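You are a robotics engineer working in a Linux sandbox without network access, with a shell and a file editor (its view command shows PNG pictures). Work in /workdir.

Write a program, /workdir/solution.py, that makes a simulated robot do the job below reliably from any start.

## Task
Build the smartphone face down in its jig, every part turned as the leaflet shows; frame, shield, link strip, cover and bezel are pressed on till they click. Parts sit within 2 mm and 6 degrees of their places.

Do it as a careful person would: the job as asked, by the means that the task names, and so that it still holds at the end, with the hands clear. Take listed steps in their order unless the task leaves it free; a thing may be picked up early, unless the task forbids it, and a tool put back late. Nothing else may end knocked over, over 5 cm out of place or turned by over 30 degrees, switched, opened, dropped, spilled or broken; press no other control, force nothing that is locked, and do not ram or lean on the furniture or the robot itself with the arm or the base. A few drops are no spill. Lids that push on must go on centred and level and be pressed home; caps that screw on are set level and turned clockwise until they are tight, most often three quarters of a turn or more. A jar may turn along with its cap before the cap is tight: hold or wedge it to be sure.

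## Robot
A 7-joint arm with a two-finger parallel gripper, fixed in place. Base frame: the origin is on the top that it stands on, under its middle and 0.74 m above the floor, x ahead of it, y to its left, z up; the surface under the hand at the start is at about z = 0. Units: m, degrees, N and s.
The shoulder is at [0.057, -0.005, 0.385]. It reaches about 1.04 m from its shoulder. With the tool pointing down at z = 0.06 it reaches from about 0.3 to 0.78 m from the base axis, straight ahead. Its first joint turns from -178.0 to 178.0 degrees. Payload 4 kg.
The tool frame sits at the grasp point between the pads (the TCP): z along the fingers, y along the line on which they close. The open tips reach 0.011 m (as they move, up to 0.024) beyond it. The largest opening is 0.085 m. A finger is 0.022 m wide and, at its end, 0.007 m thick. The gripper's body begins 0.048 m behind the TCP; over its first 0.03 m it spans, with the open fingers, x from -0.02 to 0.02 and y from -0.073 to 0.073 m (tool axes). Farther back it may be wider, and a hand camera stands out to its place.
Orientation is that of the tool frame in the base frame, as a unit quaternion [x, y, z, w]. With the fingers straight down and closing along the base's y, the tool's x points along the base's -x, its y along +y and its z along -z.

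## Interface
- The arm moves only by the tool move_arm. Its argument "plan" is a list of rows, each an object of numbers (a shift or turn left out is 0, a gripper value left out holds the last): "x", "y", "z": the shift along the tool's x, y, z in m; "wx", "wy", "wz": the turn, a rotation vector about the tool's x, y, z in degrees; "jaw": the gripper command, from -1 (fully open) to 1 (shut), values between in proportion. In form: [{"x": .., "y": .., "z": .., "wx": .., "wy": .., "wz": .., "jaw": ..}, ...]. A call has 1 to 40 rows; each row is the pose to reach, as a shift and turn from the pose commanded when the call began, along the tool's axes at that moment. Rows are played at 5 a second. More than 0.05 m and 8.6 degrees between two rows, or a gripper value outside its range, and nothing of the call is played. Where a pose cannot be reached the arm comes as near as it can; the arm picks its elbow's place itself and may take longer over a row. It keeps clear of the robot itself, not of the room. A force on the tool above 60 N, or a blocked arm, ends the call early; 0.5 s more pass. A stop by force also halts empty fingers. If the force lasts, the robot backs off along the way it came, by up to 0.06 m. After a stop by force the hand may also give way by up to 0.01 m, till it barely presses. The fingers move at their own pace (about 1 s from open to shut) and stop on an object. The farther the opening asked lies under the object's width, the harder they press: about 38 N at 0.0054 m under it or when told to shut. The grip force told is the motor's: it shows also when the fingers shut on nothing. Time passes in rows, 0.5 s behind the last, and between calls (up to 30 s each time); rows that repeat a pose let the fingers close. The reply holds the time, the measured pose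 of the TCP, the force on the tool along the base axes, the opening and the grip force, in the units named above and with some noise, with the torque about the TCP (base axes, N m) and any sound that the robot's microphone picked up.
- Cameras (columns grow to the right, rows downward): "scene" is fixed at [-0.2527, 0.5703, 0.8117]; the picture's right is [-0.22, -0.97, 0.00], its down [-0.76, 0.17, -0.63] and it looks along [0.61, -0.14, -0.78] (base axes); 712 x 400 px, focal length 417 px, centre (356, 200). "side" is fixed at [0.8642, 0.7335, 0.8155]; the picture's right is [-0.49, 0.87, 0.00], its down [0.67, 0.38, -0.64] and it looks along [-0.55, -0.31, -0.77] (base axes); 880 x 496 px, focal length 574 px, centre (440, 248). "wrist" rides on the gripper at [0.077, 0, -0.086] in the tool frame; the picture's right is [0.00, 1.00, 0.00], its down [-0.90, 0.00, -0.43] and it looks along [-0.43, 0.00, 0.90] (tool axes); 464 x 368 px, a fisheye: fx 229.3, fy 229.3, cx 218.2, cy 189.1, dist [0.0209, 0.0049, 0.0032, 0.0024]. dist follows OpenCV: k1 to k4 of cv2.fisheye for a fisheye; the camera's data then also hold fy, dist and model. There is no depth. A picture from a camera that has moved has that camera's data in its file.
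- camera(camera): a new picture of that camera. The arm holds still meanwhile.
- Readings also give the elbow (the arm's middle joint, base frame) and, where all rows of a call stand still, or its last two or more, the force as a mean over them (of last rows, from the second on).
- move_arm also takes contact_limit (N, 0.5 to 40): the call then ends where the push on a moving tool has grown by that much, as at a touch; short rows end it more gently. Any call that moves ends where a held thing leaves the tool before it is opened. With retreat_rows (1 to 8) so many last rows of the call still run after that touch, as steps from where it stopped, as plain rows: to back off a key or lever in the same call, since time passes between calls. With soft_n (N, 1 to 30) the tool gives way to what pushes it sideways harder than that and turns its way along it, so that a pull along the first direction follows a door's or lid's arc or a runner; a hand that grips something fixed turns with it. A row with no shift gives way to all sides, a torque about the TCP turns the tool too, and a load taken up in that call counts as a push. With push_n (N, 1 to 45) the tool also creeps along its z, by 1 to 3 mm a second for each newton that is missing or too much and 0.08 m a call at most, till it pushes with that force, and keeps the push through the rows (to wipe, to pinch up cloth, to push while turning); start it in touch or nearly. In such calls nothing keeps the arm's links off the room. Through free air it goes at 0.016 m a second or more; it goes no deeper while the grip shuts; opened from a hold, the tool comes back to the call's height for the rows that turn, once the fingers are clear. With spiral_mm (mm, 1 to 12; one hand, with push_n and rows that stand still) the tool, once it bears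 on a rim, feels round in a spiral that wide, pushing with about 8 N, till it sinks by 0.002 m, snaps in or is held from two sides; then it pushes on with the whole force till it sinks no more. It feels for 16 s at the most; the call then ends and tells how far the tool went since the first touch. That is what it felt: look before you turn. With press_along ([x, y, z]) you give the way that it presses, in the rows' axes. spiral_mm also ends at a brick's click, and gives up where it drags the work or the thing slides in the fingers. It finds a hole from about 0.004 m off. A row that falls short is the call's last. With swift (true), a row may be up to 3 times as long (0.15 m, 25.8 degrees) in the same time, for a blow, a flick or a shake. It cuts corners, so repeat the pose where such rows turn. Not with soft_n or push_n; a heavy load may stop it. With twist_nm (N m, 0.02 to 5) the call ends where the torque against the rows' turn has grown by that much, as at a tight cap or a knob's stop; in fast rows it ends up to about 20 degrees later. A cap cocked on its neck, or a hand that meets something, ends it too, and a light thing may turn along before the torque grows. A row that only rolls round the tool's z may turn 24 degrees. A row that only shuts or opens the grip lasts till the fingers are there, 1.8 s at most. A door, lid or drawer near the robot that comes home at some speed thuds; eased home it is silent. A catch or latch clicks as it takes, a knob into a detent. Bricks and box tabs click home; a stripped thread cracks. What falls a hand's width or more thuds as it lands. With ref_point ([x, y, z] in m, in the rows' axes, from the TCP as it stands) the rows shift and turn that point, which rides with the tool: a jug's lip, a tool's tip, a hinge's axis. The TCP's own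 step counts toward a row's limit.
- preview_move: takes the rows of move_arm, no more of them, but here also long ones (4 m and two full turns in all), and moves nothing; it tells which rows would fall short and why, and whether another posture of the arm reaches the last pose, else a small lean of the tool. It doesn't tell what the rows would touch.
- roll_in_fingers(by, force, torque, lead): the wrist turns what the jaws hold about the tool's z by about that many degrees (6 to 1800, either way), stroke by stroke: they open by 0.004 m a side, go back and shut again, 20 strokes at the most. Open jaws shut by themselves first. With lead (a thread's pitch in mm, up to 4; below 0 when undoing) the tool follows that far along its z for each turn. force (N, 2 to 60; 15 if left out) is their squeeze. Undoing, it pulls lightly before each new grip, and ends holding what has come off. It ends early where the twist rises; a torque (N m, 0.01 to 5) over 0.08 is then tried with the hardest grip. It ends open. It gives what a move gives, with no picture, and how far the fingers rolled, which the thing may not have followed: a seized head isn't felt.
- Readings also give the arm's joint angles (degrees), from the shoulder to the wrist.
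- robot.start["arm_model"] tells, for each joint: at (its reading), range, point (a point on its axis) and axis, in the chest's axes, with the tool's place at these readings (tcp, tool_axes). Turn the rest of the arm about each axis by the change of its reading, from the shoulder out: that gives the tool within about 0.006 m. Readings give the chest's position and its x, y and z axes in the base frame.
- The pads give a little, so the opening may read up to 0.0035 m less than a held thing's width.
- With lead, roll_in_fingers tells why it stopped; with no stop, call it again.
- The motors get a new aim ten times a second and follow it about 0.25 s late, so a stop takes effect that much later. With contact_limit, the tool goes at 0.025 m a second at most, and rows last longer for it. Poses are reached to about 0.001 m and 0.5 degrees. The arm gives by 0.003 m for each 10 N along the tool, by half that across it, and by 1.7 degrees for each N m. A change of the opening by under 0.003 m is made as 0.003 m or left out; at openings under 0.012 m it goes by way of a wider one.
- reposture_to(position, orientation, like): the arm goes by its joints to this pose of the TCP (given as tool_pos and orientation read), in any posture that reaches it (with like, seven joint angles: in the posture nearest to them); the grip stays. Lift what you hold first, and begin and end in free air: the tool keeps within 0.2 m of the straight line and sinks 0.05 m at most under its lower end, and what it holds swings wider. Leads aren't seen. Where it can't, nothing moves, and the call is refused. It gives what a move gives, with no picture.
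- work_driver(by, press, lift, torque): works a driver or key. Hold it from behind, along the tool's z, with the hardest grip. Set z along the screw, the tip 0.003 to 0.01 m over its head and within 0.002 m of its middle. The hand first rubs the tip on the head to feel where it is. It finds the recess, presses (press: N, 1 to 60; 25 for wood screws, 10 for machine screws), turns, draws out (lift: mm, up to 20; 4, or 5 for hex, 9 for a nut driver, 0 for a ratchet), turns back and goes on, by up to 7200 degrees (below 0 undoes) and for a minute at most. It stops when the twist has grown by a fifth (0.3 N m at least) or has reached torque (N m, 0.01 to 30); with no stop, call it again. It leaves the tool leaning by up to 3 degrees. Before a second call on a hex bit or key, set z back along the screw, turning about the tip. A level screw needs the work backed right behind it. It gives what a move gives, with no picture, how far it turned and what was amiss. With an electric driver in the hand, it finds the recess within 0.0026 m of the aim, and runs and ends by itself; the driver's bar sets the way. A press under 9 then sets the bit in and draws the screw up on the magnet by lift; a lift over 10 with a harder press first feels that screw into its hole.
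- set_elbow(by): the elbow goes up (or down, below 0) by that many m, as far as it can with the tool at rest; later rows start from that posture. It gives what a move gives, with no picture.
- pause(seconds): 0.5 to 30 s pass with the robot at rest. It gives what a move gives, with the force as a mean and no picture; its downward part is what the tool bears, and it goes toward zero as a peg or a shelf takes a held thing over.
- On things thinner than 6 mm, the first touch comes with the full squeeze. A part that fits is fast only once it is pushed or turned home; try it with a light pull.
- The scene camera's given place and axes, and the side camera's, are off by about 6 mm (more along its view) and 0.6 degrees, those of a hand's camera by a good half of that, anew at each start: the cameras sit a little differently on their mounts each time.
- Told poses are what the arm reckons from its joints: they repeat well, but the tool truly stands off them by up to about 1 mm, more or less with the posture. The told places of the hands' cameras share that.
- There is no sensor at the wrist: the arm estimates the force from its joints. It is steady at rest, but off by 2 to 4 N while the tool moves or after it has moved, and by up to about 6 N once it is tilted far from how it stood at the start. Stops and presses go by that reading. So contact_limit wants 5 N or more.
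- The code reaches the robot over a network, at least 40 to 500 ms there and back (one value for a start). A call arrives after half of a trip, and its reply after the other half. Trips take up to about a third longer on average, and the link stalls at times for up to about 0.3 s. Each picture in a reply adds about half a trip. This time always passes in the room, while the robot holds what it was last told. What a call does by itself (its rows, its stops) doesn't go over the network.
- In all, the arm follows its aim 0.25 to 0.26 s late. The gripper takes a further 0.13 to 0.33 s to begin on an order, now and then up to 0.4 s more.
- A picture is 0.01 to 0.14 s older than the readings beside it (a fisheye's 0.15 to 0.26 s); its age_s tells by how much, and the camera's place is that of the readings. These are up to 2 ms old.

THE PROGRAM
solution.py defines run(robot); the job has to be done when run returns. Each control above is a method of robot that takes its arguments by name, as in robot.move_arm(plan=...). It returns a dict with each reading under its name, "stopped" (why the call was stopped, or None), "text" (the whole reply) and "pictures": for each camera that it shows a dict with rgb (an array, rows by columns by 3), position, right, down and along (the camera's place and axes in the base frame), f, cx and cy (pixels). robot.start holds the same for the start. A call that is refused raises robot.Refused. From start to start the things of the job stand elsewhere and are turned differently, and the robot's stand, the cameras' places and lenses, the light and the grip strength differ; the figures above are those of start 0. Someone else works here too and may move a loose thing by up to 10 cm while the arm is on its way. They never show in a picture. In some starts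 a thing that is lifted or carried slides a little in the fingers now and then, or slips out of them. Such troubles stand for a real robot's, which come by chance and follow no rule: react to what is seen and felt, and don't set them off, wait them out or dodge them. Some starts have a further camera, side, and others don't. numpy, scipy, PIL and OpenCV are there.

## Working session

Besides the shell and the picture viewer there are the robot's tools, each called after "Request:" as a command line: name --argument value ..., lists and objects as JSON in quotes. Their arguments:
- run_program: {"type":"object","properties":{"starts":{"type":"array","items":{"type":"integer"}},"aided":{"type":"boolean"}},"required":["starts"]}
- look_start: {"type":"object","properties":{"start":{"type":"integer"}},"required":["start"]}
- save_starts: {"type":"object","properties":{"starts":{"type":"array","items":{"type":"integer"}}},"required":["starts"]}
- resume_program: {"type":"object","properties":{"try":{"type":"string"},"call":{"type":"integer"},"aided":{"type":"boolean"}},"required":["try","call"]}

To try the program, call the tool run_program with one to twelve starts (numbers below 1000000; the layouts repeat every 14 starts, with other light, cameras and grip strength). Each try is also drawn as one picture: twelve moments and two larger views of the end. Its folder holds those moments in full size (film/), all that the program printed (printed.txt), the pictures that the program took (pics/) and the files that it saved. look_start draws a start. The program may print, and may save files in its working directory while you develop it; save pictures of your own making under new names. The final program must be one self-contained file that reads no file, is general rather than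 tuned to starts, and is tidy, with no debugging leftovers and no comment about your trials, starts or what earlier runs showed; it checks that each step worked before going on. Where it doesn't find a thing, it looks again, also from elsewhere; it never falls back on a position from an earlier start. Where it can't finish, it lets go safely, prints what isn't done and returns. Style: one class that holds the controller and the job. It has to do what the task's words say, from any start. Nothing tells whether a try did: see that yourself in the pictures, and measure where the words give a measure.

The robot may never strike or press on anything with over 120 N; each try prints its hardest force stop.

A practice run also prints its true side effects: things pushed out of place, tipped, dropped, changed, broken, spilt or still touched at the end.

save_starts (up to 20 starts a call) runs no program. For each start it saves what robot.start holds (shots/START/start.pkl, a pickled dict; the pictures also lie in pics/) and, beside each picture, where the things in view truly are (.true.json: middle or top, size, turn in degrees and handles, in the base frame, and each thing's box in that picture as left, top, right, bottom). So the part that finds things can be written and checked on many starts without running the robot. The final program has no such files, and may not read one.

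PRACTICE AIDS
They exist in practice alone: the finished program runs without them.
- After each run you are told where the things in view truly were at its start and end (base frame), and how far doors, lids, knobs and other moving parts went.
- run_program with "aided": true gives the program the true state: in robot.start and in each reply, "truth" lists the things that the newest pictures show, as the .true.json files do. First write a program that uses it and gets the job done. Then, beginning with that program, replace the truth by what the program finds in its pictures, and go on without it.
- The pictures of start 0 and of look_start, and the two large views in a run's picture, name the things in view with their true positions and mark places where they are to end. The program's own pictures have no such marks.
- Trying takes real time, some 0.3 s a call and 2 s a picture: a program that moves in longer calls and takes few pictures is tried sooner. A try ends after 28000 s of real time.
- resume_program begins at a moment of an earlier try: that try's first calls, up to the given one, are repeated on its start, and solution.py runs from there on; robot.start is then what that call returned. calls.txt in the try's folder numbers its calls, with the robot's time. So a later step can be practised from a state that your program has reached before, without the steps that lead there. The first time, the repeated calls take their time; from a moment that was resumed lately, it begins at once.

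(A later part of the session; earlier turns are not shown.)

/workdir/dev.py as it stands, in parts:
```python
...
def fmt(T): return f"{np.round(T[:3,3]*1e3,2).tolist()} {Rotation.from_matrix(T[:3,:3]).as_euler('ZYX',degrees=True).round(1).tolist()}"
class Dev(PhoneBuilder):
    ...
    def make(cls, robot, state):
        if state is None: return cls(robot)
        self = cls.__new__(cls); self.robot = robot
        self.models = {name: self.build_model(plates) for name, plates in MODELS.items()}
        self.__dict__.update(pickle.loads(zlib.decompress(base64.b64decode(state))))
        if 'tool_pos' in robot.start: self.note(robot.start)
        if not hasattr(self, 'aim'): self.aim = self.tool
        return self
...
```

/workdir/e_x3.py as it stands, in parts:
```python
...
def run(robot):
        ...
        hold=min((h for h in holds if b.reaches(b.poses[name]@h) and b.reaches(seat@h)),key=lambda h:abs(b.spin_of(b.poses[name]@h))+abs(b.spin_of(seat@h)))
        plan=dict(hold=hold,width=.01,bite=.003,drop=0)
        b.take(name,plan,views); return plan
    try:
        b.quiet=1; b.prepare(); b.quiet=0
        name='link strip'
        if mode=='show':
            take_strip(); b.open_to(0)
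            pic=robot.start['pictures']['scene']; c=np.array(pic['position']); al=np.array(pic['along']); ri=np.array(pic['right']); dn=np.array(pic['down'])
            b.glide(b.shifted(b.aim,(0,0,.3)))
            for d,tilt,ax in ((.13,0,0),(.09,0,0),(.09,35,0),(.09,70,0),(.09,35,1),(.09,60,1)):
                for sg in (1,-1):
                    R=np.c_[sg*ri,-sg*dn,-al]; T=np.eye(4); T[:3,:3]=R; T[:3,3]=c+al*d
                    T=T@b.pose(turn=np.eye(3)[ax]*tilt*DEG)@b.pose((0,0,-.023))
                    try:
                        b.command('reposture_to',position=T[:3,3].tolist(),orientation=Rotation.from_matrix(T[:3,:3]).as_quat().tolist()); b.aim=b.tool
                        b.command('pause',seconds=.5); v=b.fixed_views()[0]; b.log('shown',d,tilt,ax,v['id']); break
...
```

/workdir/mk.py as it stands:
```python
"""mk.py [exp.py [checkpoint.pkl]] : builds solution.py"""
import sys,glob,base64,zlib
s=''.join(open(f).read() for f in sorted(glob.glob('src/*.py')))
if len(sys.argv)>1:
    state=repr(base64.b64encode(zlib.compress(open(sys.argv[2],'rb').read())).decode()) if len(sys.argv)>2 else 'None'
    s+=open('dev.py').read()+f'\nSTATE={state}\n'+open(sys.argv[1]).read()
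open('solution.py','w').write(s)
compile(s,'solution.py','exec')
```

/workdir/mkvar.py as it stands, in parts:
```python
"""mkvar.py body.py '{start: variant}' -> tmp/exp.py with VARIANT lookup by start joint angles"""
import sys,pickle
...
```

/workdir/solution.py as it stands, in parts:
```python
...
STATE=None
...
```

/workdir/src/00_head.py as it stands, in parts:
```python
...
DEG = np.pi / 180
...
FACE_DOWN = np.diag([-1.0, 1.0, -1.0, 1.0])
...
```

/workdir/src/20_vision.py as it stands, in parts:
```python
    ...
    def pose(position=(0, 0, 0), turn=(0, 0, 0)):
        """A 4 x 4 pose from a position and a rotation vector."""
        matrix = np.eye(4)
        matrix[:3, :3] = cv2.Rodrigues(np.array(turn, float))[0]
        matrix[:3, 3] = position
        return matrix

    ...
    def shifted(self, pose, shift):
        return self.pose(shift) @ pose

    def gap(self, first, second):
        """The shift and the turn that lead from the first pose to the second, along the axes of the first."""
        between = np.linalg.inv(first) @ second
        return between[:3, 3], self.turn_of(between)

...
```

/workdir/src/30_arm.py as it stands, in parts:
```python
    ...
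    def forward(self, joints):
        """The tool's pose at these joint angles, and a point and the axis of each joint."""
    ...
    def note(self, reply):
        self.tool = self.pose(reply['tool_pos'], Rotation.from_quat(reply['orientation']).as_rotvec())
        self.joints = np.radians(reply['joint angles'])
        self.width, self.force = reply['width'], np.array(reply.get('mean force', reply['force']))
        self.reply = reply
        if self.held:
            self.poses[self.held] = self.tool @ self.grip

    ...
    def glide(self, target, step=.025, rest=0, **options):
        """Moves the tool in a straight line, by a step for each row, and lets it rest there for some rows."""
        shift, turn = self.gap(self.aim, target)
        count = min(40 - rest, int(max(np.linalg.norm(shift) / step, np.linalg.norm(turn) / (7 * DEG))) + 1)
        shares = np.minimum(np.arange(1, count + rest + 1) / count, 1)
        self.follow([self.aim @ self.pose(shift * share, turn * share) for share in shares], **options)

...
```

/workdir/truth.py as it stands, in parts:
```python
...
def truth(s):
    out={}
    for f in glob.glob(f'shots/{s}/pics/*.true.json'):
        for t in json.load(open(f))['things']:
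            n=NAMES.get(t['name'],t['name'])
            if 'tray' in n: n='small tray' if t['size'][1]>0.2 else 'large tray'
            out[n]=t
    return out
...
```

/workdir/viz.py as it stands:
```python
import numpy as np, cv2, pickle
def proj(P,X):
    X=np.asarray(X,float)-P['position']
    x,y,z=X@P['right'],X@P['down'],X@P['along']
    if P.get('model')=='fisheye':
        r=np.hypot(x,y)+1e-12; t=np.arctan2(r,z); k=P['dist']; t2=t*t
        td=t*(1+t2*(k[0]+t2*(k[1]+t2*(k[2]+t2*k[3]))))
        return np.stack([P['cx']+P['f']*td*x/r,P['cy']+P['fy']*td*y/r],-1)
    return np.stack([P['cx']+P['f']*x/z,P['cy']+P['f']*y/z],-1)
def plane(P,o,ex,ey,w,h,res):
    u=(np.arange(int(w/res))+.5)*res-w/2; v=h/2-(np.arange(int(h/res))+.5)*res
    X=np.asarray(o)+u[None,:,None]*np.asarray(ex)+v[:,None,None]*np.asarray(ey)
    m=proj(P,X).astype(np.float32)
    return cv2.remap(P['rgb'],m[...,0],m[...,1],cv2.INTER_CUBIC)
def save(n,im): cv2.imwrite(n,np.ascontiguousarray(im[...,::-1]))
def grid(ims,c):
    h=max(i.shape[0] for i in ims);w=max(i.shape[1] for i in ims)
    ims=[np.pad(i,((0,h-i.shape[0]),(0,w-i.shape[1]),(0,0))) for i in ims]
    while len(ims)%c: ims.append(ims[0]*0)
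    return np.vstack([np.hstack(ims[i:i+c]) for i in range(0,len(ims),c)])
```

```bash
cd /workdir; python3 truth.py | cut -c1-620; python3 -c "
from truth import *
T=truth(5); print(T['display']); print(T['cover'])"
```

```text
--- 0 ['large tray']
leafl(0.384,0.065,133) y-166 t0 r0.33 a11 | large(0.576,0.348,6) y-176 t0 r0.62 a34 | displ(0.196,0.511,7) y-97 t10 r0.53 a75 | frame(0.586,0.417,14) y108 t2 r0.67 a38 | cover(0.668,0.354,9) y-176 t0 r0.70 a30 | batte(0.395,0.505,2) y-87 t0 r0.61 a56 | shiel(0.032,0.313,12) y180 t0 r0.31 a95 | bezel(0.180,0.389,13) y180 t0 r0.41 a73 | link (-0.008,0.403,12) y180 t0 r0.41 a100 | main (0.105,0.313,14) y180 t0 r0.32 a82 | 
--- 1 ['small tray']
jig(0.440,0.305,13) y180 t0 r0.49 a39 | small(0.200,0.325,7) y-180 t0 r0.35 a67 | displ(0.569,0.312,13) y28 t0 r0.60 a32 | frame(0.754,0.400,16) y-25 t0 r0.80 a30 | cover(0.779,0.384,9) y-177 t0 r0.82 a28 | batte(0.116,0.445,10) y-111 t13 r0.45 a83 | shiel(0.132,0.263,12) y-180 t0 r0.27 a75 | bezel(0.280,0.339,13) y-180 t0 r0.40 a57 | link (0.092,0.353,12) y-180 t0 r0.35 a85 | main (0.205,0.263,14) y-180 t0 r0.30 a61 | 
--- 2 ['small tray']
jig(0.562,-0.131,13) y135 t0 r0.52 a-15 | small(0.400,0.058,7) y140 t0 r0.34 a10 | displ(0.704,-0.203,13) y104 t0 r0.68 a-17 | frame(0.823,-0.282,15) y149 t2 r0.81 a-20 | cover(0.856,-0.340,9) y149 t0 r0.87 a-23 | batte(0.438,0.217,2) y-156 t0 r0.44 a30 | shiel(0.427,-0.025,12) y-165 t0 r0.37 a-4 | bezel(0.470,0.018,13) y140 t0 r0.41 a3 | link (0.334,0.148,12) y140 t0 r0.31 a28 | main (0.364,0.007,14) y140 t0 r0.30 a1 | 
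--- 3 []
jig(0.491,-0.131,13) y135 t0 r0.45 a-17 | leafl(0.264,-0.288,133) y126 t0 r0.35 a-55 | displ(0.680,-0.176,13) y-79 t0 r0.64 a-16 | frame(0.762,-0.300,16) y130 t3 r0.76 a-23 | cover(0.775,-0.335,9) y148 t0 r0.79 a-25 | batte(0.558,0.059,2) y177 t0 r0.50 a7 | shiel(0.345,-0.033,10) y-148 t23 r0.29 a-7 | bezel(0.402,0.007,13) y135 t0 r0.34 a1 | link (0.279,0.149,12) y135 t0 r0.26 a34 | main (0.296,0.006,14) y135 t0 r0.24 a1 | 
--- 4 []
jig(0.562,-0.131,13) y135 t0 r0.52 a-15 | leafl(0.332,-0.275,133) y143 t0 r0.39 a-45 | displ(0.765,-0.184,9) y-54 t6 r0.73 a-15 | frame(0.726,-0.366,13) y101 t0 r0.76 a-29 | cover(0.809,-0.419,9) y134 t0 r0.86 a-29 | batte(0.579,0.072,8) y-175 t9 r0.52 a8 | shiel(0.315,0.057,12) y135 t0 r0.26 a13 | bezel(0.473,0.006,13) y135 t0 r0.41 a1 | link (0.350,0.149,12) y135 t0 r0.33 a27 | main (0.366,0.006,14) y135 t0 r0.31 a1 | 
--- 5 ['small tray']
jig(0.562,-0.131,13) y135 t0 r0.52 a-15 | small(0.405,0.058,7) y137 t0 r0.35 a10 | displ(0.869,-0.302,15) y-179 t0 r0.86 a-20 | frame(0.728,-0.204,13) y-57 t0 r0.70 a-17 | cover(0.853,-0.300,9) y156 t0 r0.85 a-21 | batte(0.395,0.232,10) y-79 t12 r0.41 a35 | shiel(0.312,0.059,12) y137 t0 r0.26 a13 | bezel(0.473,0.014,13) y137 t0 r0.41 a2 | link (0.344,0.152,12) y137 t0 r0.32 a28 | main (0.366,0.009,14) y137 t0 r0.31 a2 | 
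--- 6 []
jig(0.390,0.305,13) y180 t0 r0.45 a43 | leafl(0.391,0.018,133) y166 t0 r0.33 a3 | displ(0.451,0.460,8) y61 t6 r0.60 a50 | frame(0.599,0.303,13) y90 t0 r0.62 a29 | cover(0.726,0.336,9) y-178 t0 r0.75 a27 | batte(0.347,0.451,2) y58 t0 r0.53 a58 | shiel(0.203,0.269,9) y140 t19 r0.30 a62 | bezel(0.221,0.337,13) y178 t0 r0.37 a64 | link (0.034,0.357,12) y178 t0 r0.36 a94 | main (0.144,0.264,14) y178 t0 r0.28 a72 | 
--- 7 ['small tray']
jig(0.390,0.305,13) y180 t0 r0.45 a43 | small(0.150,0.325,7) y180 t0 r0.34 a75 | displ(0.582,0.227,13) y97 t0 r0.57 a24 | frame(0.669,0.373,14) y-56 t2 r0.71 a31 | cover(0.762,0.343,9) y-172 t0 r0.78 a26 | batte(-0.017,0.316,10) y154 t12 r0.33 a104 | shiel(0.082,0.263,12) y180 t0 r0.26 a85 | bezel(0.230,0.339,13) y180 t0 r0.38 a63 | link (0.042,0.353,12) y180 t0 r0.35 a93 | main (0.155,0.263,14) y180 t0 r0.28 a70 | 
--- 8 ['small tray']
small(0.336,0.194,7) y135 t0 r0.34 a35 | displ(0.681,0.004,11) y-42 t9 r0.62 a0 | frame(0.764,-0.132,15) y-40 t3 r0.72 a-11 | cover(0.762,-0.197,9) y140 t0 r0.73 a-16 | batte(0.512,-0.136,9) y44 t15 r0.47 a-17 | shiel(0.345,0.113,9) y38 t21 r0.31 a22 | bezel(0.402,0.148,13) y135 t0 r0.37 a23 | link (0.279,0.291,12) y135 t0 r0.36 a53 | main (0.296,0.147,14) y135 t0 r0.28 a32 | 
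--- 9 ['large tray']
jig(0.421,-0.060,13) y135 t0 r0.37 a-9 | large(0.625,-0.224,6) y140 t0 r0.61 a-22 | displ(0.756,-0.290,13) y27 t5 r0.75 a-23 | frame(0.553,-0.247,13) y-122 t0 r0.55 a-27 | cover(0.696,-0.283,9) y140 t0 r0.70 a-24 | batte(0.445,0.138,2) y139 t0 r0.41 a20 | shiel(0.286,0.046,10) y119 t29 r0.23 a12 | bezel(0.332,0.077,13) y135 t0 r0.28 a16 | link (0.209,0.220,12) y135 t0 r0.27 a56 | main (0.225,0.076,14) y135 t0 r0.18 a25 | 
--- 10 []
jig(0.491,-0.060,13) y135 t0 r0.44 a-8 | leafl(0.293,-0.248,133) y125 t0 r0.34 a-47 | displ(0.639,-0.136,13) y143 t0 r0.59 a-13 | frame(0.736,-0.198,15) y-114 t2 r0.70 a-16 | cover(0.787,-0.246,9) y143 t0 r0.77 a-19 | batte(0.431,0.043,11) y23 t8 r0.37 a7 | shiel(0.245,0.143,12) y134 t0 r0.23 a38 | bezel(0.402,0.089,13) y134 t0 r0.35 a15 | link (0.282,0.234,12) y134 t0 r0.32 a47 | main (0.295,0.091,14) y134 t0 r0.25 a21 | 
--- 11 ['small tray']
jig(0.491,-0.060,13) y135 t0 r0.44 a-8 | small(0.329,0.144,7) y131 t0 r0.31 a28 | displ(0.556,-0.193,13) y-11 t0 r0.53 a-21 | frame(0.723,-0.198,15) y-45 t2 r0.69 a-17 | cover(0.782,-0.229,9) y148 t0 r0.76 a-18 | batte(0.596,-0.094,13) y124 t0 r0.54 a-10 | shiel(0.392,0.123,9) y34 t26 r0.35 a20 | bezel(0.400,0.100,13) y128 t27 r0.35 a16 | link (0.280,0.244,12) y131 t0 r0.33 a48 | main (0.286,0.100,14) y131 t0 r0.25 a24 | 
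--- 12 ['small tray']
jig(0.490,0.305,13) y180 t0 r0.53 a35 | small(0.241,0.324,7) y178 t0 r0.37 a61 | displ(0.629,0.308,13) y178 t0 r0.65 a28 | frame(0.727,0.363,13) y129 t0 r0.76 a29 | cover(0.814,0.299,9) y177 t0 r0.81 a22 | batte(0.579,0.466,2) y-73 t0 r0.70 a42 | shiel(0.171,0.264,12) y178 t0 r0.29 a67 | bezel(0.322,0.336,13) y178 t0 r0.43 a52 | link (0.134,0.356,12) y178 t0 r0.36 a78 | main (0.244,0.262,14) y178 t0 r0.32 a55 | 
--- 13 []
jig(0.440,0.305,13) y180 t0 r0.49 a39 | leafl(0.469,0.026,133) y-174 t0 r0.41 a4 | displ(0.603,0.403,12) y17 t9 r0.68 a37 | frame(0.749,0.286,15) y155 t2 r0.75 a23 | cover(0.799,0.321,9) y-174 t0 r0.81 a23 | batte(-0.026,0.356,2) y132 t0 r0.37 a104 | shiel(0.123,0.282,10) y-52 t28 r0.29 a77 | bezel(0.263,0.344,13) y-180 t0 r0.40 a59 | link (0.075,0.357,12) y-180 t0 r0.36 a88 | main (0.188,0.268,14) y-180 t0 r0.30 a64 | 
{'name': 'display panel', 'centre': [0.869, -0.302, 0.015], 'size': [0.06, 0.126, 0.003], 'yaw': -179.0, 'tilt': 0, 'foot_top_z': [0.013, 0.016], 'box': [263, 151, 310, 170]}
{'name': 'teal phone cover', 'centre': [0.853, -0.3, 0.009], 'size': [0.06, 0.126, 0.011], 'yaw': 156.0, 'tilt': 0, 'foot_top_z': [0.004, 0.015], 'box': [264, 156, 319, 174]}
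```

```bash
cd /workdir; for n in display frame motor 'charging board' loudspeaker 'silver camera' 'gold camera' earpiece 'main board' battery shield cover bezel; do echo "== $n"; grep -h "CHECK $n" runs/01[5-9]*/log.txt runs/02[0-5]*/log.txt | sed "s/.*CHECK $n//" | awk '{printf "%s%s%s %s%s%s %.2f %.2f | ",$1,$2,$3,$4,$5,$6,$7,$8}' | cut -c1-620; echo; done; grep -h closed runs/02*/log.txt | awk '{print $9,$10}' | sort | awk '{printf "%s:%s ",$1*1000,$2}' | cut -c1-1800; cat e_g3.py | head -40
```

```text
== display
[0.24,0.2,-0.49] [-0.0,0.1,-0.3] 0.76 0.87 | [-0.12,-0.04,-0.0] [0.3,-0.1,-0.1] 0.76 0.85 | [0.11,-0.22,-0.11] [0.2,0.4,0.1] 0.75 0.86 | [-0.02,0.19,-0.27] [0.3,-0.2,-0.2] 0.74 0.87 | [-0.16,-0.07,-0.08] [-0.0,0.2,-0.1] 0.77 0.89 | [0.06,0.26,0.06] [-0.3,0.7,0.0] 0.74 0.89 | [-0.28,-0.09,0.21] [-0.2,0.6,-0.1] 0.71 0.87 | [-0.41,-0.13,0.07] [-0.1,0.1,-0.1] 0.74 0.87 | [0.63,-0.21,0.06] [-0.0,0.7,0.0] 0.74 0.87 | [-0.2,-0.14,0.14] [0.1,0.3,-0.3] 0.75 0.88 | [0.32,0.57,-0.08] [-0.0,0.9,0.1] 0.74 0.88 | [0.08,-0.1,0.15] [0.2,0.1,-0.3] 0.75 0.87 | [0.29,0.01,-0.08] [0.1,0.6,0.1] 0.74 0.85 | [-0.26,-0.09,-0.0] [0.2,-0.

== frame
[-0.04,0.04,1.42] [0.3,0.8,0.6] 0.70 0.89 | [0.16,0.11,0.33] [-0.0,0.2,-0.3] 0.79 0.89 | [-0.14,0.01,1.35] [-0.0,-0.0,-0.7] 0.82 0.84 | [0.25,0.52,0.25] [-0.2,0.1,-0.6] 0.78 0.84 | [-0.15,-0.4,1.24] [-0.0,-0.2,-0.1] 0.77 0.86 | [-0.39,-0.2,0.39] [-0.1,-0.7,0.2] 0.76 0.87 | [0.2,0.25,1.21] [0.1,-0.3,-0.5] 0.79 0.83 | [0.46,1.07,0.0] [-0.1,-0.2,-0.4] 0.81 0.82 | [-0.16,-0.74,1.38] [-0.0,-1.3,-0.1] 0.71 0.86 | [-0.29,-0.9,0.3] [-0.1,-1.3,0.0] 0.74 0.86 | [-0.07,0.02,1.21] [-0.1,-0.3,-0.5] 0.75 0.84 | [0.22,0.56,0.07] [-0.2,-0.2,-0.3] 0.79 0.84 | [-0.31,-0.68,1.25] [0.0,-0.8,-0.1] 0.76 0.85 | [-0.29,0.08,0.23] [-0.1,

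== motor
[-0.13,-0.17,0.08] [0.1,0.1,0.0] 0.87 0.83 | [0.06,-0.04,-0.66] [1.3,-0.6,-0.5] 0.91 0.78 | [0.73,0.06,0.48] [0.3,-2.2,-0.2] 0.90 0.73 | [0.57,-0.05,-0.0] [-0.7,-4.0,1.1] 0.89 0.73 | 

== charging board
[-0.41,0.2,-0.02] [0.0,1.8,2.1] 0.72 0.43 | [0.1,0.17,0.13] [-0.1,-0.7,2.1] 0.87 0.64 | [-0.19,0.19,0.13] [0.4,2.3,0.1] 0.71 0.45 | [0.48,0.09,0.27] [0.2,-0.4,1.5] 0.88 0.63 | [0.05,0.12,-0.48] [1.0,1.6,2.7] 0.86 0.58 | [-0.03,0.17,-0.22] [-0.0,3.2,1.7] 0.83 0.56 | [-0.08,-0.05,-0.46] [0.7,1.7,1.8] 0.86 0.58 | [-0.21,0.45,-1.05] [0.3,1.0,1.0] 0.74 0.59 | 

== loudspeaker
[0.1,0.08,0.25] [0.1,-1.4,0.4] 0.78 0.92 | [0.43,0.17,1.12] [-0.1,0.5,-1.3] 0.75 0.93 | [0.32,0.2,0.49] [0.7,-1.8,3.3] 0.69 0.83 | [0.35,-0.09,0.89] [0.6,1.9,-1.4] 0.77 0.91 | 

== silver camera
[0.09,0.06,0.67] [0.3,-0.1,1.9] 0.89 0.88 | [0.29,-0.27,0.71] [-0.1,0.1,0.7] 0.91 0.85 | [0.45,-0.27,0.89] [1.0,-2.9,1.7] 0.86 0.89 | [0.12,-0.29,0.96] [0.3,-1.2,0.0] 0.96 0.82 | 

== gold camera
[0.32,-0.21,-0.17] [0.0,-1.7,-0.8] 0.66 0.58 | [-0.51,-0.7,1.13] [1.8,7.7,-2.9] 0.70 0.78 | [-0.99,-0.35,-0.04] [-0.8,8.5,-1.7] 0.76 0.73 | [0.64,-0.55,0.53] [-0.0,-0.8,-1.8] 0.73 0.79 | 

== earpiece
[-0.51,-0.95,1.96] [-0.1,-0.8,-3.6] 0.94 0.89 | [0.46,-0.43,0.78] [0.6,-0.5,0.2] 0.98 0.93 | [0.36,-0.77,0.74] [-1.0,0.2,-1.6] 0.92 0.84 | [0.35,-0.41,0.58] [0.2,-0.2,-0.7] 0.97 0.95 | 

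== main board
[-0.15,-2.12,1.95] [-0.6,-0.2,-4.7] 0.80 0.83 | [0.15,-0.45,0.93] [-0.0,-0.1,1.3] 0.88 0.82 | [0.1,-0.22,0.55] [-0.3,-0.5,1.8] 0.87 0.79 | [0.25,-0.37,0.98] [-0.1,-0.5,2.4] 0.88 0.81 | [0.56,0.27,1.71] [-0.2,-0.3,2.8] 0.77 0.85 | [0.22,0.02,0.95] [-0.2,0.2,3.7] 0.86 0.80 | [-0.25,-2.38,2.38] [-0.0,0.5,-1.7] 0.82 0.80 | [0.63,0.28,2.29] [-0.2,0.2,6.5] 0.76 0.81 | 

== battery
[-0.02,1.57,1.28] [1.1,0.2,2.9] 0.82 0.90 | [0.01,-0.3,0.24] [0.8,1.7,1.5] 0.70 0.87 | [-0.03,0.15,0.71] [0.1,0.2,-0.8] 0.78 0.92 | [0.06,0.44,1.06] [-0.5,1.8,-1.1] 0.80 0.87 | 

== shield
[-0.3,-0.03,2.08] [-1.3,0.9,0.5] 0.96 0.93 | [-0.01,-0.09,0.85] [-1.7,0.7,-0.9] 0.89 0.96 | [-0.68,0.58,2.38] [1.3,-2.9,0.3] 0.98 0.86 | [0.09,0.31,0.91] [1.3,-0.8,0.4] 0.91 0.84 | [0.1,-0.22,2.49] [0.4,-2.1,-1.5] 0.96 0.92 | [-0.24,0.13,1.71] [-1.7,4.6,-0.7] 0.94 0.87 | [0.2,0.37,0.63] [-0.8,0.8,-2.1] 0.92 0.80 | 

== cover
[-0.11,-0.14,0.75] [0.2,-0.0,0.3] 0.96 0.92 | [-0.13,-0.68,-0.31] [-0.2,-0.4,0.6] 0.96 0.93 | [-0.39,0.05,0.95] [-0.0,0.5,0.2] 0.90 0.89 | [-0.11,-0.37,-0.18] [-0.1,-0.1,0.2] 0.97 0.89 | 

== bezel
[-0.18,0.33,1.91] [-0.0,-0.2,-0.8] 0.65 0.54 | [-0.15,-0.22,0.67] [-0.3,-0.3,-0.6] 0.65 0.56 | [0.25,-0.44,2.3] [0.8,0.5,-2.3] 0.60 0.60 | [-0.08,-0.18,0.97] [0.8,0.3,-1.7] 0.60 0.58 | [-0.73,0.34,2.56] [0.0,1.0,0.2] 0.68 0.71 | [0.03,0.78,1.32] [0.1,0.6,-0.3] 0.65 0.71 | 

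0:0.0029 0:0.0076 0:0.01 0:0.0148 0:0.0182 0:0.0195 0:0.0197 0:0.0525 0:0.06 0:0.06 0:0.06 0:0.06 0:0.06 0:0.06 0:0.06 0:0.06 -100:0.0083 -100:0.0099 -100:0.01 -100:0.0184 -100:0.0203 -100:0.0204 -100:0.0264 -100:0.0599 -100:0.06 -100:0.06 -100:0.06 -100:0.06 -200:0.0099 -200:0.0101 -200:0.0145 -200:0.0197 -200:0.0204 -200:0.0524 -200:0.06 -200:0.06 -300:0.0156 0:0.0072 0:0.0101 0:0.0128 0:0.0184 0:0.0524 0:0.0599 0:0.06 0:0.0602 100:0.0071 100:0.0099 100:0.0145 100:0.0151 100:0.0264 100:0.0265 100:0.0525 100:0.0596 100:0.06 100:0.06 100:0.06 100:0.06 100:0.06 100:0.06 100:0.06 200:0.0099 200:0.01 200:0.01 200:0.0144 200:0.016 200:0.0196 200:0.0203 200:0.0205 200:0.0205 200:0.06 300:0.0192 300:0.0524 300:0.0524 300:0.06 500:0.0598 
def test(b,name,turn,cases):
    b.open_to(.085); b.quiet=1; b.locate(name)
    x,y,W,L,_,flank=b.models[name]['shape'][0]; w=L if turn%180==0 else W
    D=b.level(b.poses[name]); b.log('=====',name,fmt(b.poses[name]))
    turn=min((turn,turn+180),key=lambda t:np.linalg.norm(b.gap(b.tool,D@b.hold_pose(w,t*DEG,0,0,0))[1]))
    b.open_to(w+.008); b.travel(D@b.hold_pose(w,turn*DEG,0,0,0))
    for lift,sq in cases:
        tool=b.shifted(D@b.hold_pose(w,turn*DEG,0,0,0),(0,0,lift*MM))
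        b.glide(b.shifted(tool,(0,0,.008)),step=.012); b.glide(tool,step=.002,rest=3); b.settle(tool)
        at=np.round((np.linalg.inv(tool)@b.tool)[:3,3]*1e3,1).tolist()
        b.open_to(w-sq*MM); c=(b.width,b.reply['gripper_force'],b.force.tolist(),b.reply['stopped'])
        G=np.linalg.inv(b.tool)@D
        b.glide(b.shifted(b.aim,(0,0,.008)),step=.002,rest=2); st=b.reply['stopped']; l=(b.width,b.reply['gripper_force'])
        v=b.picture(); b.held=name
        T,s=b.fit(name,b.tool@G,[v],(2,2,2,3,3,2)); b.held=None
        b.log('T',lift,sq,'at',at,'closed',c,'lifted',l,'LOST' if st else '',fmt(np.linalg.inv(b.tool@G)@T),round(s,2),v['id'])
        if not st: b.glide(b.shifted(b.aim,(0,0,-.0078)),step=.002,rest=2)
        b.open_to(w+.008)
        b.glide(b.shifted(tool,(0,0,.02)),step=.005)
        v=b.picture()
        D,s=b.fit(name,D,[v],(4,4,.05,.1,.1,6))
        if s<.4: b.log('gone',s); break
    b.glide(b.lifted(b.aim),step=.01)
def run(robot):
    b=Dev.make(robot,STATE)
    try:
        b.quiet=1; b.prepare()
        b.command('pause',seconds=.5); b.checkpoint('survey')
        test(b,'display',90,((-4,2),(-4,60),(-1.5,2),(-1.5,60),(0,2),(0,4),(1,2),(1.7,2),(2.2,1.5),(0,60),(1,4)))
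        test(b,'motor',0,((0,2),(2.3,2),(2.3,4),(4,2),(2.3,60)))
        test(b,'charging board',0,((0,2),(1,2),(1.7,2),(2.2,1.5),(1,4),(0,60)))
        test(b,'link strip',90,((-1,2),(0,2),(.6,2),(-1,60)))
    except Exception: traceback.print_exc()
```

```bash
cd /workdir; grep -l -i 'drag\|shove' *.py; grep -n -i -A22 'def drag\|def shove' e_*.py | cut -c1-220 | head -50; grep -h -i 'drag\|shove' runs/0*/log.txt | cut -c1-200 | head -20; grep -h -B3 'closed' runs/02[5-9]*/log.txt runs/030*/log.txt | grep -o 'closed.*' | awk '{printf "%s:%s ",$10*1000,$11}' | tr ' ' '\n' | sort -n | tr '\n' ' '
```

```text
0:-0.03 0:-0.04 0:-0.09 0:-0.14 0:-0.32 0:-0.4 0:-0.58 0:-0.74 0:-0.83 0:-0.88 0:-0.91 0:-1.75 0:-2.58 0:0. 0:0.01 0:0.04 0:0.13 0:0.17 0:0.2 0:0.29 0:0.29 0:0.3 0:0.31 0:0.32 0:0.38 0:0.48 0:0.48 0:0.51 0:0.59 0:0.6 0:0.66 0:0.72 0:0.75 0:0.75 0:0.78 0:0.8 0:0.82 0:0.83 0:0.91 0:0.94 0:1.05 0:1.14 0:1.23 0:1.27 0:1.31 0:1.45 0:1.64 0:1.69 0:1.78 0:2.03 0:2.12 0:2.42 0:2.62 0:2.7 0:2.79 
```

```bash
cd /workdir; grep -h 'closed' runs/02[5-9]*/log.txt runs/030*/log.txt | sed 's/.*closed \[[^]]*\] \[[^]]*\] //' | awk '{printf "%.1f:%s\n",$1*1000,$2}' | sort -n | tr '\n' ' '; echo; grep -n -B2 -A14 -i 'lean\|twist' e_x1.py e_x2.py e_g2.py | cut -c1-230 | head -60
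```

```text
2.9:0.1 7.1:0.0 7.2:0.1 8.3:0.5 9.9:12.4 9.9:21.8 9.9:8.1 9.9:8.7 10.0:13.0 10.0:16.6 10.0:22.4 10.0:5.5 10.1:13.4 10.1:16.2 10.1:5.4 14.4:8.5 14.7:17.5 15.7:23.8 18.2:11.0 18.2:12.0 18.4:10.8 18.4:8.5 19.2:4.4 19.6:8.2 19.6:8.3 19.7:14.5 19.7:14.7 19.7:7.9 19.7:9.4 20.3:6.8 20.4:11.5 20.5:9.5 20.5:9.7 26.4:8.1 26.5:8.6 52.4:11.1 52.4:11.8 52.4:7.9 52.5:6.7 52.6:13.7 60.0:10.6 60.0:10.7 60.0:10.8 60.0:10.8 60.0:11.3 60.0:12.1 60.0:12.3 60.0:12.3 60.0:13.2 60.0:13.2 60.0:13.2 60.0:7.8 60.0:8.3 60.0:9.3 60.0:9.6 
```

```bash
cd /workdir; grep -n 'refused\|PLAN\|RATING' runs/029_start34/log.txt | cut -c1-200; tail -4 runs/029_start34/calls.txt | cut -c1-150; ls runs/029_start34/*.pkl | grep ck; cat > tmp/exp.py <<'E'
def run(robot):
    b=Dev.make(robot,STATE)
    def prev(T):
        s,t=b.gap(b.aim,T); r=robot.preview_move(plan=[dict(zip(('x','y','z','wx','wy','wz'),np.r_[s,t/DEG].tolist()))])
        return r
    for yaw in (170,110,50,-10,-130):
        T=b.pose((.1275,.2826,.0589),(0,0,yaw*DEG))@FACE_DOWN
        r=prev(T); print(yaw,{k:v for k,v in r.items() if k!='pictures'})
    for yaw in (170,110,50):
      for z in (.0589,.1,.16):
        T=b.pose((.1275,.2826,z),(0,0,yaw*DEG))@FACE_DOWN
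        try:
            r=robot.reposture_to(position=T[:3,3].tolist(),orientation=Rotation.from_matrix(T[:3,:3]).as_quat().tolist()); b.note(r); b.aim=T; print(yaw,z,'ok',r['joint angles'],r['t'])
            if z>.06:
                b.glide(b.shifted(T,(0,0,.04-z))); print('  down',fmt(b.tool),b.reply['joint angles'],b.reply['stopped'])
            break
        except robot.Refused as e: print(yaw,z,e)
E
python3 mk.py tmp/exp.py
```

```text
3:[45 t65.0]   refused reposture_to was refused: it found no way there; nothing moved [-0.048745165066921496, 0.34608469541052667, 0.18226595180185612] [107.  28.   0. 120.  -0.  32. -77.]
9:[56 t95.5] RATING display 0.7590899605049023
10:[56 t95.5] PLAN display [450.27, 460.89, 6.11] [60.8, 0.5, -6.1] {'cost': np.float64(0.2503), 'width': np.float64(0.06), 'bite': np.float64(0.003), 'drop': np.int64(0), 'way': array([90. ,  0. ,  0
32:[93 t144.0] RATING frame 0.7552411827963321
33:[93 t144.0] PLAN frame [598.13, 304.42, 11.05] [90.5, 0.0, -0.1] {'cost': np.float64(0.2294), 'width': np.float64(0.06), 'bite': np.float64(0.003), 'drop': np.int64(0), 'way': array([90.  , 11.34, 
61:[143 t207.9] RATING charging board 0.44676975021967896
62:[143 t207.9] PLAN charging board [96.35, 327.86, 10.9] [178.9, 0.0, -0.0] {'cost': np.float64(2.2808), 'width': np.float64(0.0201), 'bite': np.float64(0.0012), 'drop': np.float64(0.0014), 'way': ar
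83:[176 t253.4]   refused reposture_to was refused: it found no way there; nothing moved [0.14983315035860115, 0.20647880145260528, 0.06955543168801101] [ 78.  45.   0. 138.  46.  12. -60.]
84:[176 t253.4]   refused reposture_to was refused: it found no way there; nothing moved [0.14983315035860115, 0.20647880145260528, 0.06955543168801101] [ 65.  47. -17. 138.  68.  23. -83.]
85:[176 t253.4]   refused reposture_to was refused: it found no way there; nothing moved [0.14983315035860115, 0.20647880145260528, 0.06955543168801101] [ 91.  46.  17. 139. -23.   9.  10.]
86:[176 t253.4]   refused reposture_to was refused: it found no way there; nothing moved [0.14983315035860115, 0.20647880145260528, 0.06955543168801101] [ 53.  52. -34. 137.  76.  36. -92.]
87:[176 t253.4]   refused reposture_to was refused: it found no way there; nothing moved [0.14983315035860115, 0.20647880145260528, 0.06955543168801101] [ 42.  61. -52. 137.  81.  52. -97.]
88:[179 t257.4]   refused reposture_to was refused: it found no way there; nothing moved [0.1822948042348657, 0.22781667881519435, 0.05872994422942055] [ 49.  47. -17. 142. 121.  15. -93.]
89:[179 t257.4]   refused reposture_to was refused: it found no way there; nothing moved [0.09027808901761236, 0.17844552791319074, 0.064733634134642] [ 73.  47.   0. 142. -34.   8.  33.]
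90:[179 t257.4]   refused reposture_to was refused: it found no way there; nothing moved [0.09027808901761236, 0.17844552791319074, 0.064733634134642] [ 60.  49. -17. 141.  52.  11. -54.]
91:[179 t257.4]   refused reposture_to was refused: it found no way there; nothing moved [0.0894571790237914, 0.20704760313914128, 0.06325704231053747] [ 80.  45.   0. 142. -16.   3.  -9.]
92:[179 t257.4]   refused reposture_to was refused: it found no way there; nothing moved [0.0894571790237914, 0.20704760313914128, 0.06325704231053747] [  68.   47.  -17.  141.   77.   12. -103.]
93:[179 t257.4]   refused reposture_to was refused: it found no way there; nothing moved [0.0894571790237914, 0.20704760313914128, 0.06325704231053747] [  56.   53.  -34.  141.   84.   26. -111.]
94:[179 t257.4]   refused reposture_to was refused: it found no way there; nothing moved [0.0894571790237914, 0.20704760313914128, 0.06325704231053747] [  45.   62.  -52.  140.   86.   43. -114.]
95:[179 t257.4]   refused reposture_to was refused: it found no way there; nothing moved [0.18799297168080037, 0.23513801099700318, 0.05872994422942055] [ 61.  45.   0. 140.   0.  -6.  39.]
96:[179 t257.4]   refused reposture_to was refused: it found no way there; nothing moved [0.18799297168080037, 0.23513801099700318, 0.05872994422942055] [ 49.  47. -17. 140. 114.  14. -76.]
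97:[179 t257.4]   refused reposture_to was refused: it found no way there; nothing moved [0.14354734802801836, 0.20370930168878965, 0.0627517742042582] [ 72.  45.   0. 141.  56.   4. -53.]
98:[179 t257.4]   refused reposture_to was refused: it found no way there; nothing moved [0.14354734802801836, 0.20370930168878965, 0.0627517742042582] [ 59.  47. -17. 140.  82.  16. -80.]
99:[180 t262.4]   refused reposture_to was refused: it found no way there; nothing moved [0.14354734802801836, 0.20370930168878965, 0.0627517742042582] [ 72.  45.   0. 141.  56.   4. -53.]
100:[180 t262.4]   refused reposture_to was refused: it found no way there; nothing moved [0.14354734802801836, 0.20370930168878965, 0.0627517742042582] [ 59.  47. -17. 140.  82.  16. -80.]
101:[180 t262.4]   refused reposture_to was refused: it found no way there; nothing moved [0.14354734802801836, 0.20370930168878965, 0.0627517742042582] [ 85.  46.  17. 141. -76.   9.  79.]
102:[180 t262.4]   refused reposture_to was refused: it found no way there; nothing moved [0.134415698586, 0.18788221972122876, 0.06558559771093797] [ 75.  46.   0. 141.  41.   7. -47.]
103:[180 t262.4]   refused reposture_to was refused: it found no way there; nothing moved [0.134415698586, 0.18788221972122876, 0.06558559771093797] [ 62.  47. -17. 141.  72.  18. -80.]
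104:[180 t262.4]   refused reposture_to was refused: it found no way there; nothing moved [0.134415698586, 0.18788221972122876, 0.06558559771093797] [ 88.  46.  17. 142. -55.   9.  51.]
105:[180 t262.4]   refused reposture_to was refused: it found no way there; nothing moved [0.134415698586, 0.18788221972122876, 0.06558559771093797] [ 50.  53. -34. 140.  80.  32. -88.]
106:[180 t262.4]   refused reposture_to was refused: it found no way there; nothing moved [0.134415698586, 0.18788221972122876, 0.06558559771093797] [ 39.  62. -52. 140.  83.  49. -93.]
107:[180 t262.4]   refused reposture_to was refused: it found no way there; nothing moved [0.19233323516805328, 0.24333759208505396, 0.05872994422942055] [ 61.  45.   0. 139.   0.  -4.  49.]
108:[180 t262.4]   refused reposture_to was refused: it found no way there; nothing moved [0.19233323516805328, 0.24333759208505396, 0.05872994422942055] [ 49.  47. -17. 138. 107.  13. -58.]
113:[183 t276.6] RATING main board 0.7804669240918678
114:[183 t276.6] PLAN main board [143.44, 264.04, 11.51] [178.2, 0.0, 0.0] {'cost': np.float64(6.024), 'width': np.float64(0.0262), 'bite': np.float64(0.0012), 'drop': np.float64(0.0024), 'way': array
115:[185 t284.1]   refused reposture_to was refused: it found no way there; nothing moved [0.11740251728041307, 0.23520337076067838, 0.075264291535947] [ 68.  43.   0. 138. -45.   9. 117.]
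116:[185 t284.1]   refused reposture_to was refused: it found no way there; nothing moved [0.11740251728041307, 0.23520337076067838, 0.075264291535947] [ 55.  45. -17. 138.  41.   8.  30.]
117:[185 t284.1]   refused reposture_to was refused: it found no way there; nothing moved [0.11740251728041307, 0.23520337076067838, 0.075264291535947] [ 81.  43.  17. 139. -70.  19. 143.]
118:[185 t284.1]   refused reposture_to was refused: it found no way there; nothing moved [0.11740251728041307, 0.23520337076067838, 0.075264291535947] [ 43.  49. -34. 137.  72.  20.  -1.]
119:[185 t284.1]   refused reposture_to was refused: it found no way there; nothing moved [0.11740251728041307, 0.23520337076067838, 0.075264291535947] [ 32.  58. -52. 137.  80.  36. -10.]
182 276.6 s pause
183 276.7 s camera
184 283.2 s move_arm
185 284.1 s move_arm
```

Request:
resume_program --try "029_start34" --call 185

```text
start 34: the program ran to its end; ended at 300 s after 8 calls; force stops 0; side effects: none; picture: runs/031_start34/film.png
truly, at the start (base frame, m): display panel middle [0.451, 0.46, 0.008], turned 61.0 degrees; black loudspeaker middle [0.151, 0.326, 0.014], turned 178.0 degrees; blue charging board middle [0.097, 0.327, 0.013], turned 178.0 degrees; vibration motor middle [0.103, 0.389, 0.014], turned 178.0 degrees; green main board middle [0.144, 0.264, 0.014], turned 178.0 degrees; white earpiece middle [0.251, 0.385, 0.014], turned 178.0 degrees; gold camera middle [0.201, 0.386, 0.014], turned 178.0 degrees; silver camera middle [0.153, 0.388, 0.015], turned 178.0 degrees; flat phone battery middle [0.347, 0.451, 0.002], turned 58.0 degrees; phone frame middle [0.599, 0.303, 0.013], turned 90.0 degrees; copper shield middle [0.203, 0.269, 0.009], turned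 140.0 degrees; orange link strip middle [0.034, 0.357, 0.012], turned 178.0 degrees; teal phone cover middle [0.726, 0.336, 0.009], turned -178.0 degrees; camera bezel middle [0.221, 0.337, 0.013], turned 178.0 degrees; phone jig middle [0.39, 0.305, 0.013], turned 180.0 degrees; blue parts tray middle [0.634, 0.332, 0.006], turned -178.0 degrees
truly, at the end (base frame, m): display panel middle [0.39, 0.305, 0.022], turned 180.0 degrees; black loudspeaker middle [0.151, 0.326, 0.014], turned 178.0 degrees; blue charging board middle [0.389, 0.356, 0.028], turned 180.0 degrees; vibration motor middle [0.103, 0.389, 0.014], turned 178.0 degrees; green main board middle [0.144, 0.264, 0.014], turned 178.0 degrees; white earpiece middle [0.251, 0.385, 0.014], turned 178.0 degrees; gold camera middle [0.201, 0.386, 0.014], turned 178.0 degrees; silver camera middle [0.153, 0.388, 0.015], turned 178.0 degrees; flat phone battery middle [0.347, 0.451, 0.002], turned 58.0 degrees; phone frame middle [0.39, 0.305, 0.026], turned 180.0 degrees; copper shield middle [0.203, 0.269, 0.009], turned 140.0 degrees; orange link strip middle [0.034, 0.357, 0.012], turned 178.0 degrees; teal phone cover middle [0.726, 0.336, 0.009], turned -178.0 degrees; camera bezel middle [0.221, 0.337, 0.013], turned 178.0 degrees; blue parts tray middle [0.141, 0.326, 0.007], turned 178.0 degrees; phone jig middle [0.39, 0.305, 0.013], turned 180.0 degrees
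170 {'stopped': None, 'text': 'every row is in reach', 'every row is in reach': ''}
110 {'stopped': None, 'text': 'every row is in reach', 'every row is in reach': ''}
50 {'stopped': None, 'text': 'would fall short: row 1 (row 1: joint 7 at its end (1 is at the shoulder); short by 0.05 m and 79.0 degrees; another posture of the arm reaches the last pose)', 'would fall short': 'row 1 (row 1: joint 7 at its end (1 is at the shoulder); short by 0.05 m and 79.0 degrees; another posture of the arm reaches the last pose)'}
-10 {'stopped': None, 'text': 'would fall short: row 1 (row 1: joint 7 at its end (1 is at the shoulder); short by 0.013 m and 11.0 degrees; another posture of the arm reaches the last pose)', 'would fall short': 'row 1 (row 1: joint 7 at its end (1 is at the shoulder); short by 0.013 m and 11.0 degrees; another posture of the arm reaches the last pose)'}
-130 {'stopped': None, 'text': 'every row is in reach', 'every row is in reach': ''}
170 0.0589 ok [78.1, 44.9, 2.3, 136.5, -131.6, 2.2, 45.2] 289.5
110 0.0589 ok [77.1, 44.9, 0.7, 136.1, -157.6, 0.9, 11.0] 292.4
50 0.0589 ok [54.8, 50.1, -29.6, 135.6, -85.6, -22.4, -119.2] 299.7
```

```bash
cd /workdir; cat > tmp/exp.py <<'E'
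def run(robot):
    b=Dev.make(robot,STATE)
    def prev(T):
        s,t=b.gap(b.aim,T); return robot.preview_move(plan=[dict(zip(('x','y','z','wx','wy','wz'),np.r_[s,t/DEG].tolist()))])['text'][:230]
    print(np.degrees(b.joints).round())
    for q in ([61,45,0,140,0,-6,39],[72,45,0,141,56,4,-53],[80,45,0,142,-16,3,-9],[73,47,0,142,-34,8,33],[68,43,0,138,-45,9,117]):
        T=b.forward(np.radians(q))[0]; print(q,fmt(T@FACE_DOWN),prev(T))
    for q in ([61,45,0,140,0,-6,39],[72,45,0,141,56,4,-53]):
      T=b.forward(np.radians(q))[0]
      for like in (dict(like=q),{}):
        try:
            r=robot.reposture_to(position=T[:3,3].tolist(),orientation=Rotation.from_matrix(T[:3,:3]).as_quat().tolist(),**like); b.note(r); b.aim=T; print(q,bool(like),'ok',r['joint angles'],r['t']); break
        except robot.Refused as e: print(q,bool(like),e)
    print({k:v for k,v in robot.start.items() if k not in ('pictures','arm_model','text')})
E
python3 mk.py tmp/exp.py; python3 -c "
from off2 import *
s=pickle.load(open('shots/34/start.pkl','rb')); print(s.keys()); print(s['arm_model']['range'])
save('tmp/a.png',grid([p['rgb'] for k,p in s['pictures'].items() if k!='wrist'],2))"
```

```text
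dict_keys(['stopped', 'text', 't', 'tool_pos', 'orientation', 'force', 'moment', 'width', 'gripper_force', 'joint angles', 'elbow', 'chest position', 'chest axes', 'pictures', 'arm_model'])
[[-175.0, 175.0], [-126.0, 126.0], [-175.0, 175.0], [2.0, 145.0], [-175.0, 175.0], [-117.0, 117.0], [-175.0, 175.0]]
```

Request:
resume_program --try "029_start34" --call 179

```text
start 34: the program ran to its end; ended at 263 s after 8 calls; force stops 0; side effects: none; picture: runs/032_start34/film.png
truly, at the start (base frame, m): display panel middle [0.451, 0.46, 0.008], turned 61.0 degrees; black loudspeaker middle [0.151, 0.326, 0.014], turned 178.0 degrees; blue charging board middle [0.097, 0.327, 0.013], turned 178.0 degrees; vibration motor middle [0.103, 0.389, 0.014], turned 178.0 degrees; green main board middle [0.144, 0.264, 0.014], turned 178.0 degrees; white earpiece middle [0.251, 0.385, 0.014], turned 178.0 degrees; gold camera middle [0.201, 0.386, 0.014], turned 178.0 degrees; silver camera middle [0.153, 0.388, 0.015], turned 178.0 degrees; flat phone battery middle [0.347, 0.451, 0.002], turned 58.0 degrees; phone frame middle [0.599, 0.303, 0.013], turned 90.0 degrees; copper shield middle [0.203, 0.269, 0.009], turned 140.0 degrees; orange link strip middle [0.034, 0.357, 0.012], turned 178.0 degrees; teal phone cover middle [0.726, 0.336, 0.009], turned -178.0 degrees; camera bezel middle [0.221, 0.337, 0.013], turned 178.0 degrees; phone jig middle [0.39, 0.305, 0.013], turned 180.0 degrees; blue parts tray middle [0.634, 0.332, 0.006], turned -178.0 degrees
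truly, at the end (base frame, m): display panel middle [0.39, 0.305, 0.022], turned 180.0 degrees; black loudspeaker middle [0.151, 0.326, 0.014], turned 178.0 degrees; blue charging board middle [0.389, 0.356, 0.028], turned 180.0 degrees; vibration motor middle [0.103, 0.389, 0.014], turned 178.0 degrees; green main board middle [0.144, 0.264, 0.014], turned 178.0 degrees; white earpiece middle [0.251, 0.385, 0.014], turned 178.0 degrees; gold camera middle [0.201, 0.386, 0.014], turned 178.0 degrees; silver camera middle [0.153, 0.388, 0.015], turned 178.0 degrees; flat phone battery middle [0.347, 0.451, 0.002], turned 58.0 degrees; phone frame middle [0.39, 0.305, 0.026], turned 180.0 degrees; copper shield middle [0.203, 0.269, 0.009], turned 140.0 degrees; orange link strip middle [0.034, 0.357, 0.012], turned 178.0 degrees; teal phone cover middle [0.726, 0.336, 0.009], turned -178.0 degrees; camera bezel middle [0.221, 0.337, 0.013], turned 178.0 degrees; blue parts tray middle [0.141, 0.326, 0.007], turned 178.0 degrees; phone jig middle [0.39, 0.305, 0.013], turned 180.0 degrees
[ 83.  45.  -0. 141.  -1.  -6. -32.]
[61, 45, 0, 140, 0, -6, 39] [192.55, 241.43, 59.92] [-80.0, 0.8, 0.6] every row is in reach
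[72, 45, 0, 141, 56, 4, -53] [144.08, 203.97, 64.15] [-105.0, -8.4, 2.9] would fall short: row 1 (row 1: the arm would meet the robot's body; short by 0.013 m and 5.0 degrees; no clear posture reaches the last pose from here)
[80, 45, 0, 142, -16, 3, -9] [90.17, 203.8, 65.66] [-125.3, -9.3, 3.5] would fall short: row 1 (row 1: the arm would meet the robot's body; short by 0.057 m and 11.0 degrees; no clear posture reaches the last pose from here)
[73, 47, 0, 142, -34, 8, 33] [87.13, 175.03, 64.36] [-107.8, -15.7, -4.3] would fall short: row 1 (row 1: the arm would meet the robot's body; short by 0.085 m and 26.0 degrees; no clear posture reaches the last pose from here)
[68, 43, 0, 138, -45, 9, 117] [117.93, 237.68, 73.37] [-40.4, 3.8, -9.0] would fall short: row 1 (row 1: the arm would meet the robot's body; short by 0.012 m and 29.0 degrees; no clear posture reaches the last pose from here)
[61, 45, 0, 140, 0, -6, 39] True ok [61.0, 45.0, 0.1, 139.8, 0.4, -5.7, 38.5] 262.4
[72, 45, 0, 141, 56, 4, -53] True it found no way there; nothing moved
[72, 45, 0, 141, 56, 4, -53] False it found no way there; nothing moved
{'stopped': None, 't': 257.7, 'tool_pos': [0.0904, 0.2612, 0.0589], 'orientation': [0.907, 0.422, 0.0, 0.001], 'force': [0.6, -0.4, 1.6], 'moment': [0.02, 0.1, -0.13], 'width': 0.0852, 'gripper_force': 0.1, 'joint angles': [83.1, 45.3, -0.1, 141.2, -1.2, -6.3, -32.1], 'elbow': [0.101, 0.296, 0.681], 'chest position': [0.0001, -0.0001, 0.385], 'chest axes': [[1.0, 0.0, 0.0], [0.0, 1.0, 0.0], [0.0, 0.0, 1.0]], 'taken': ''}
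```

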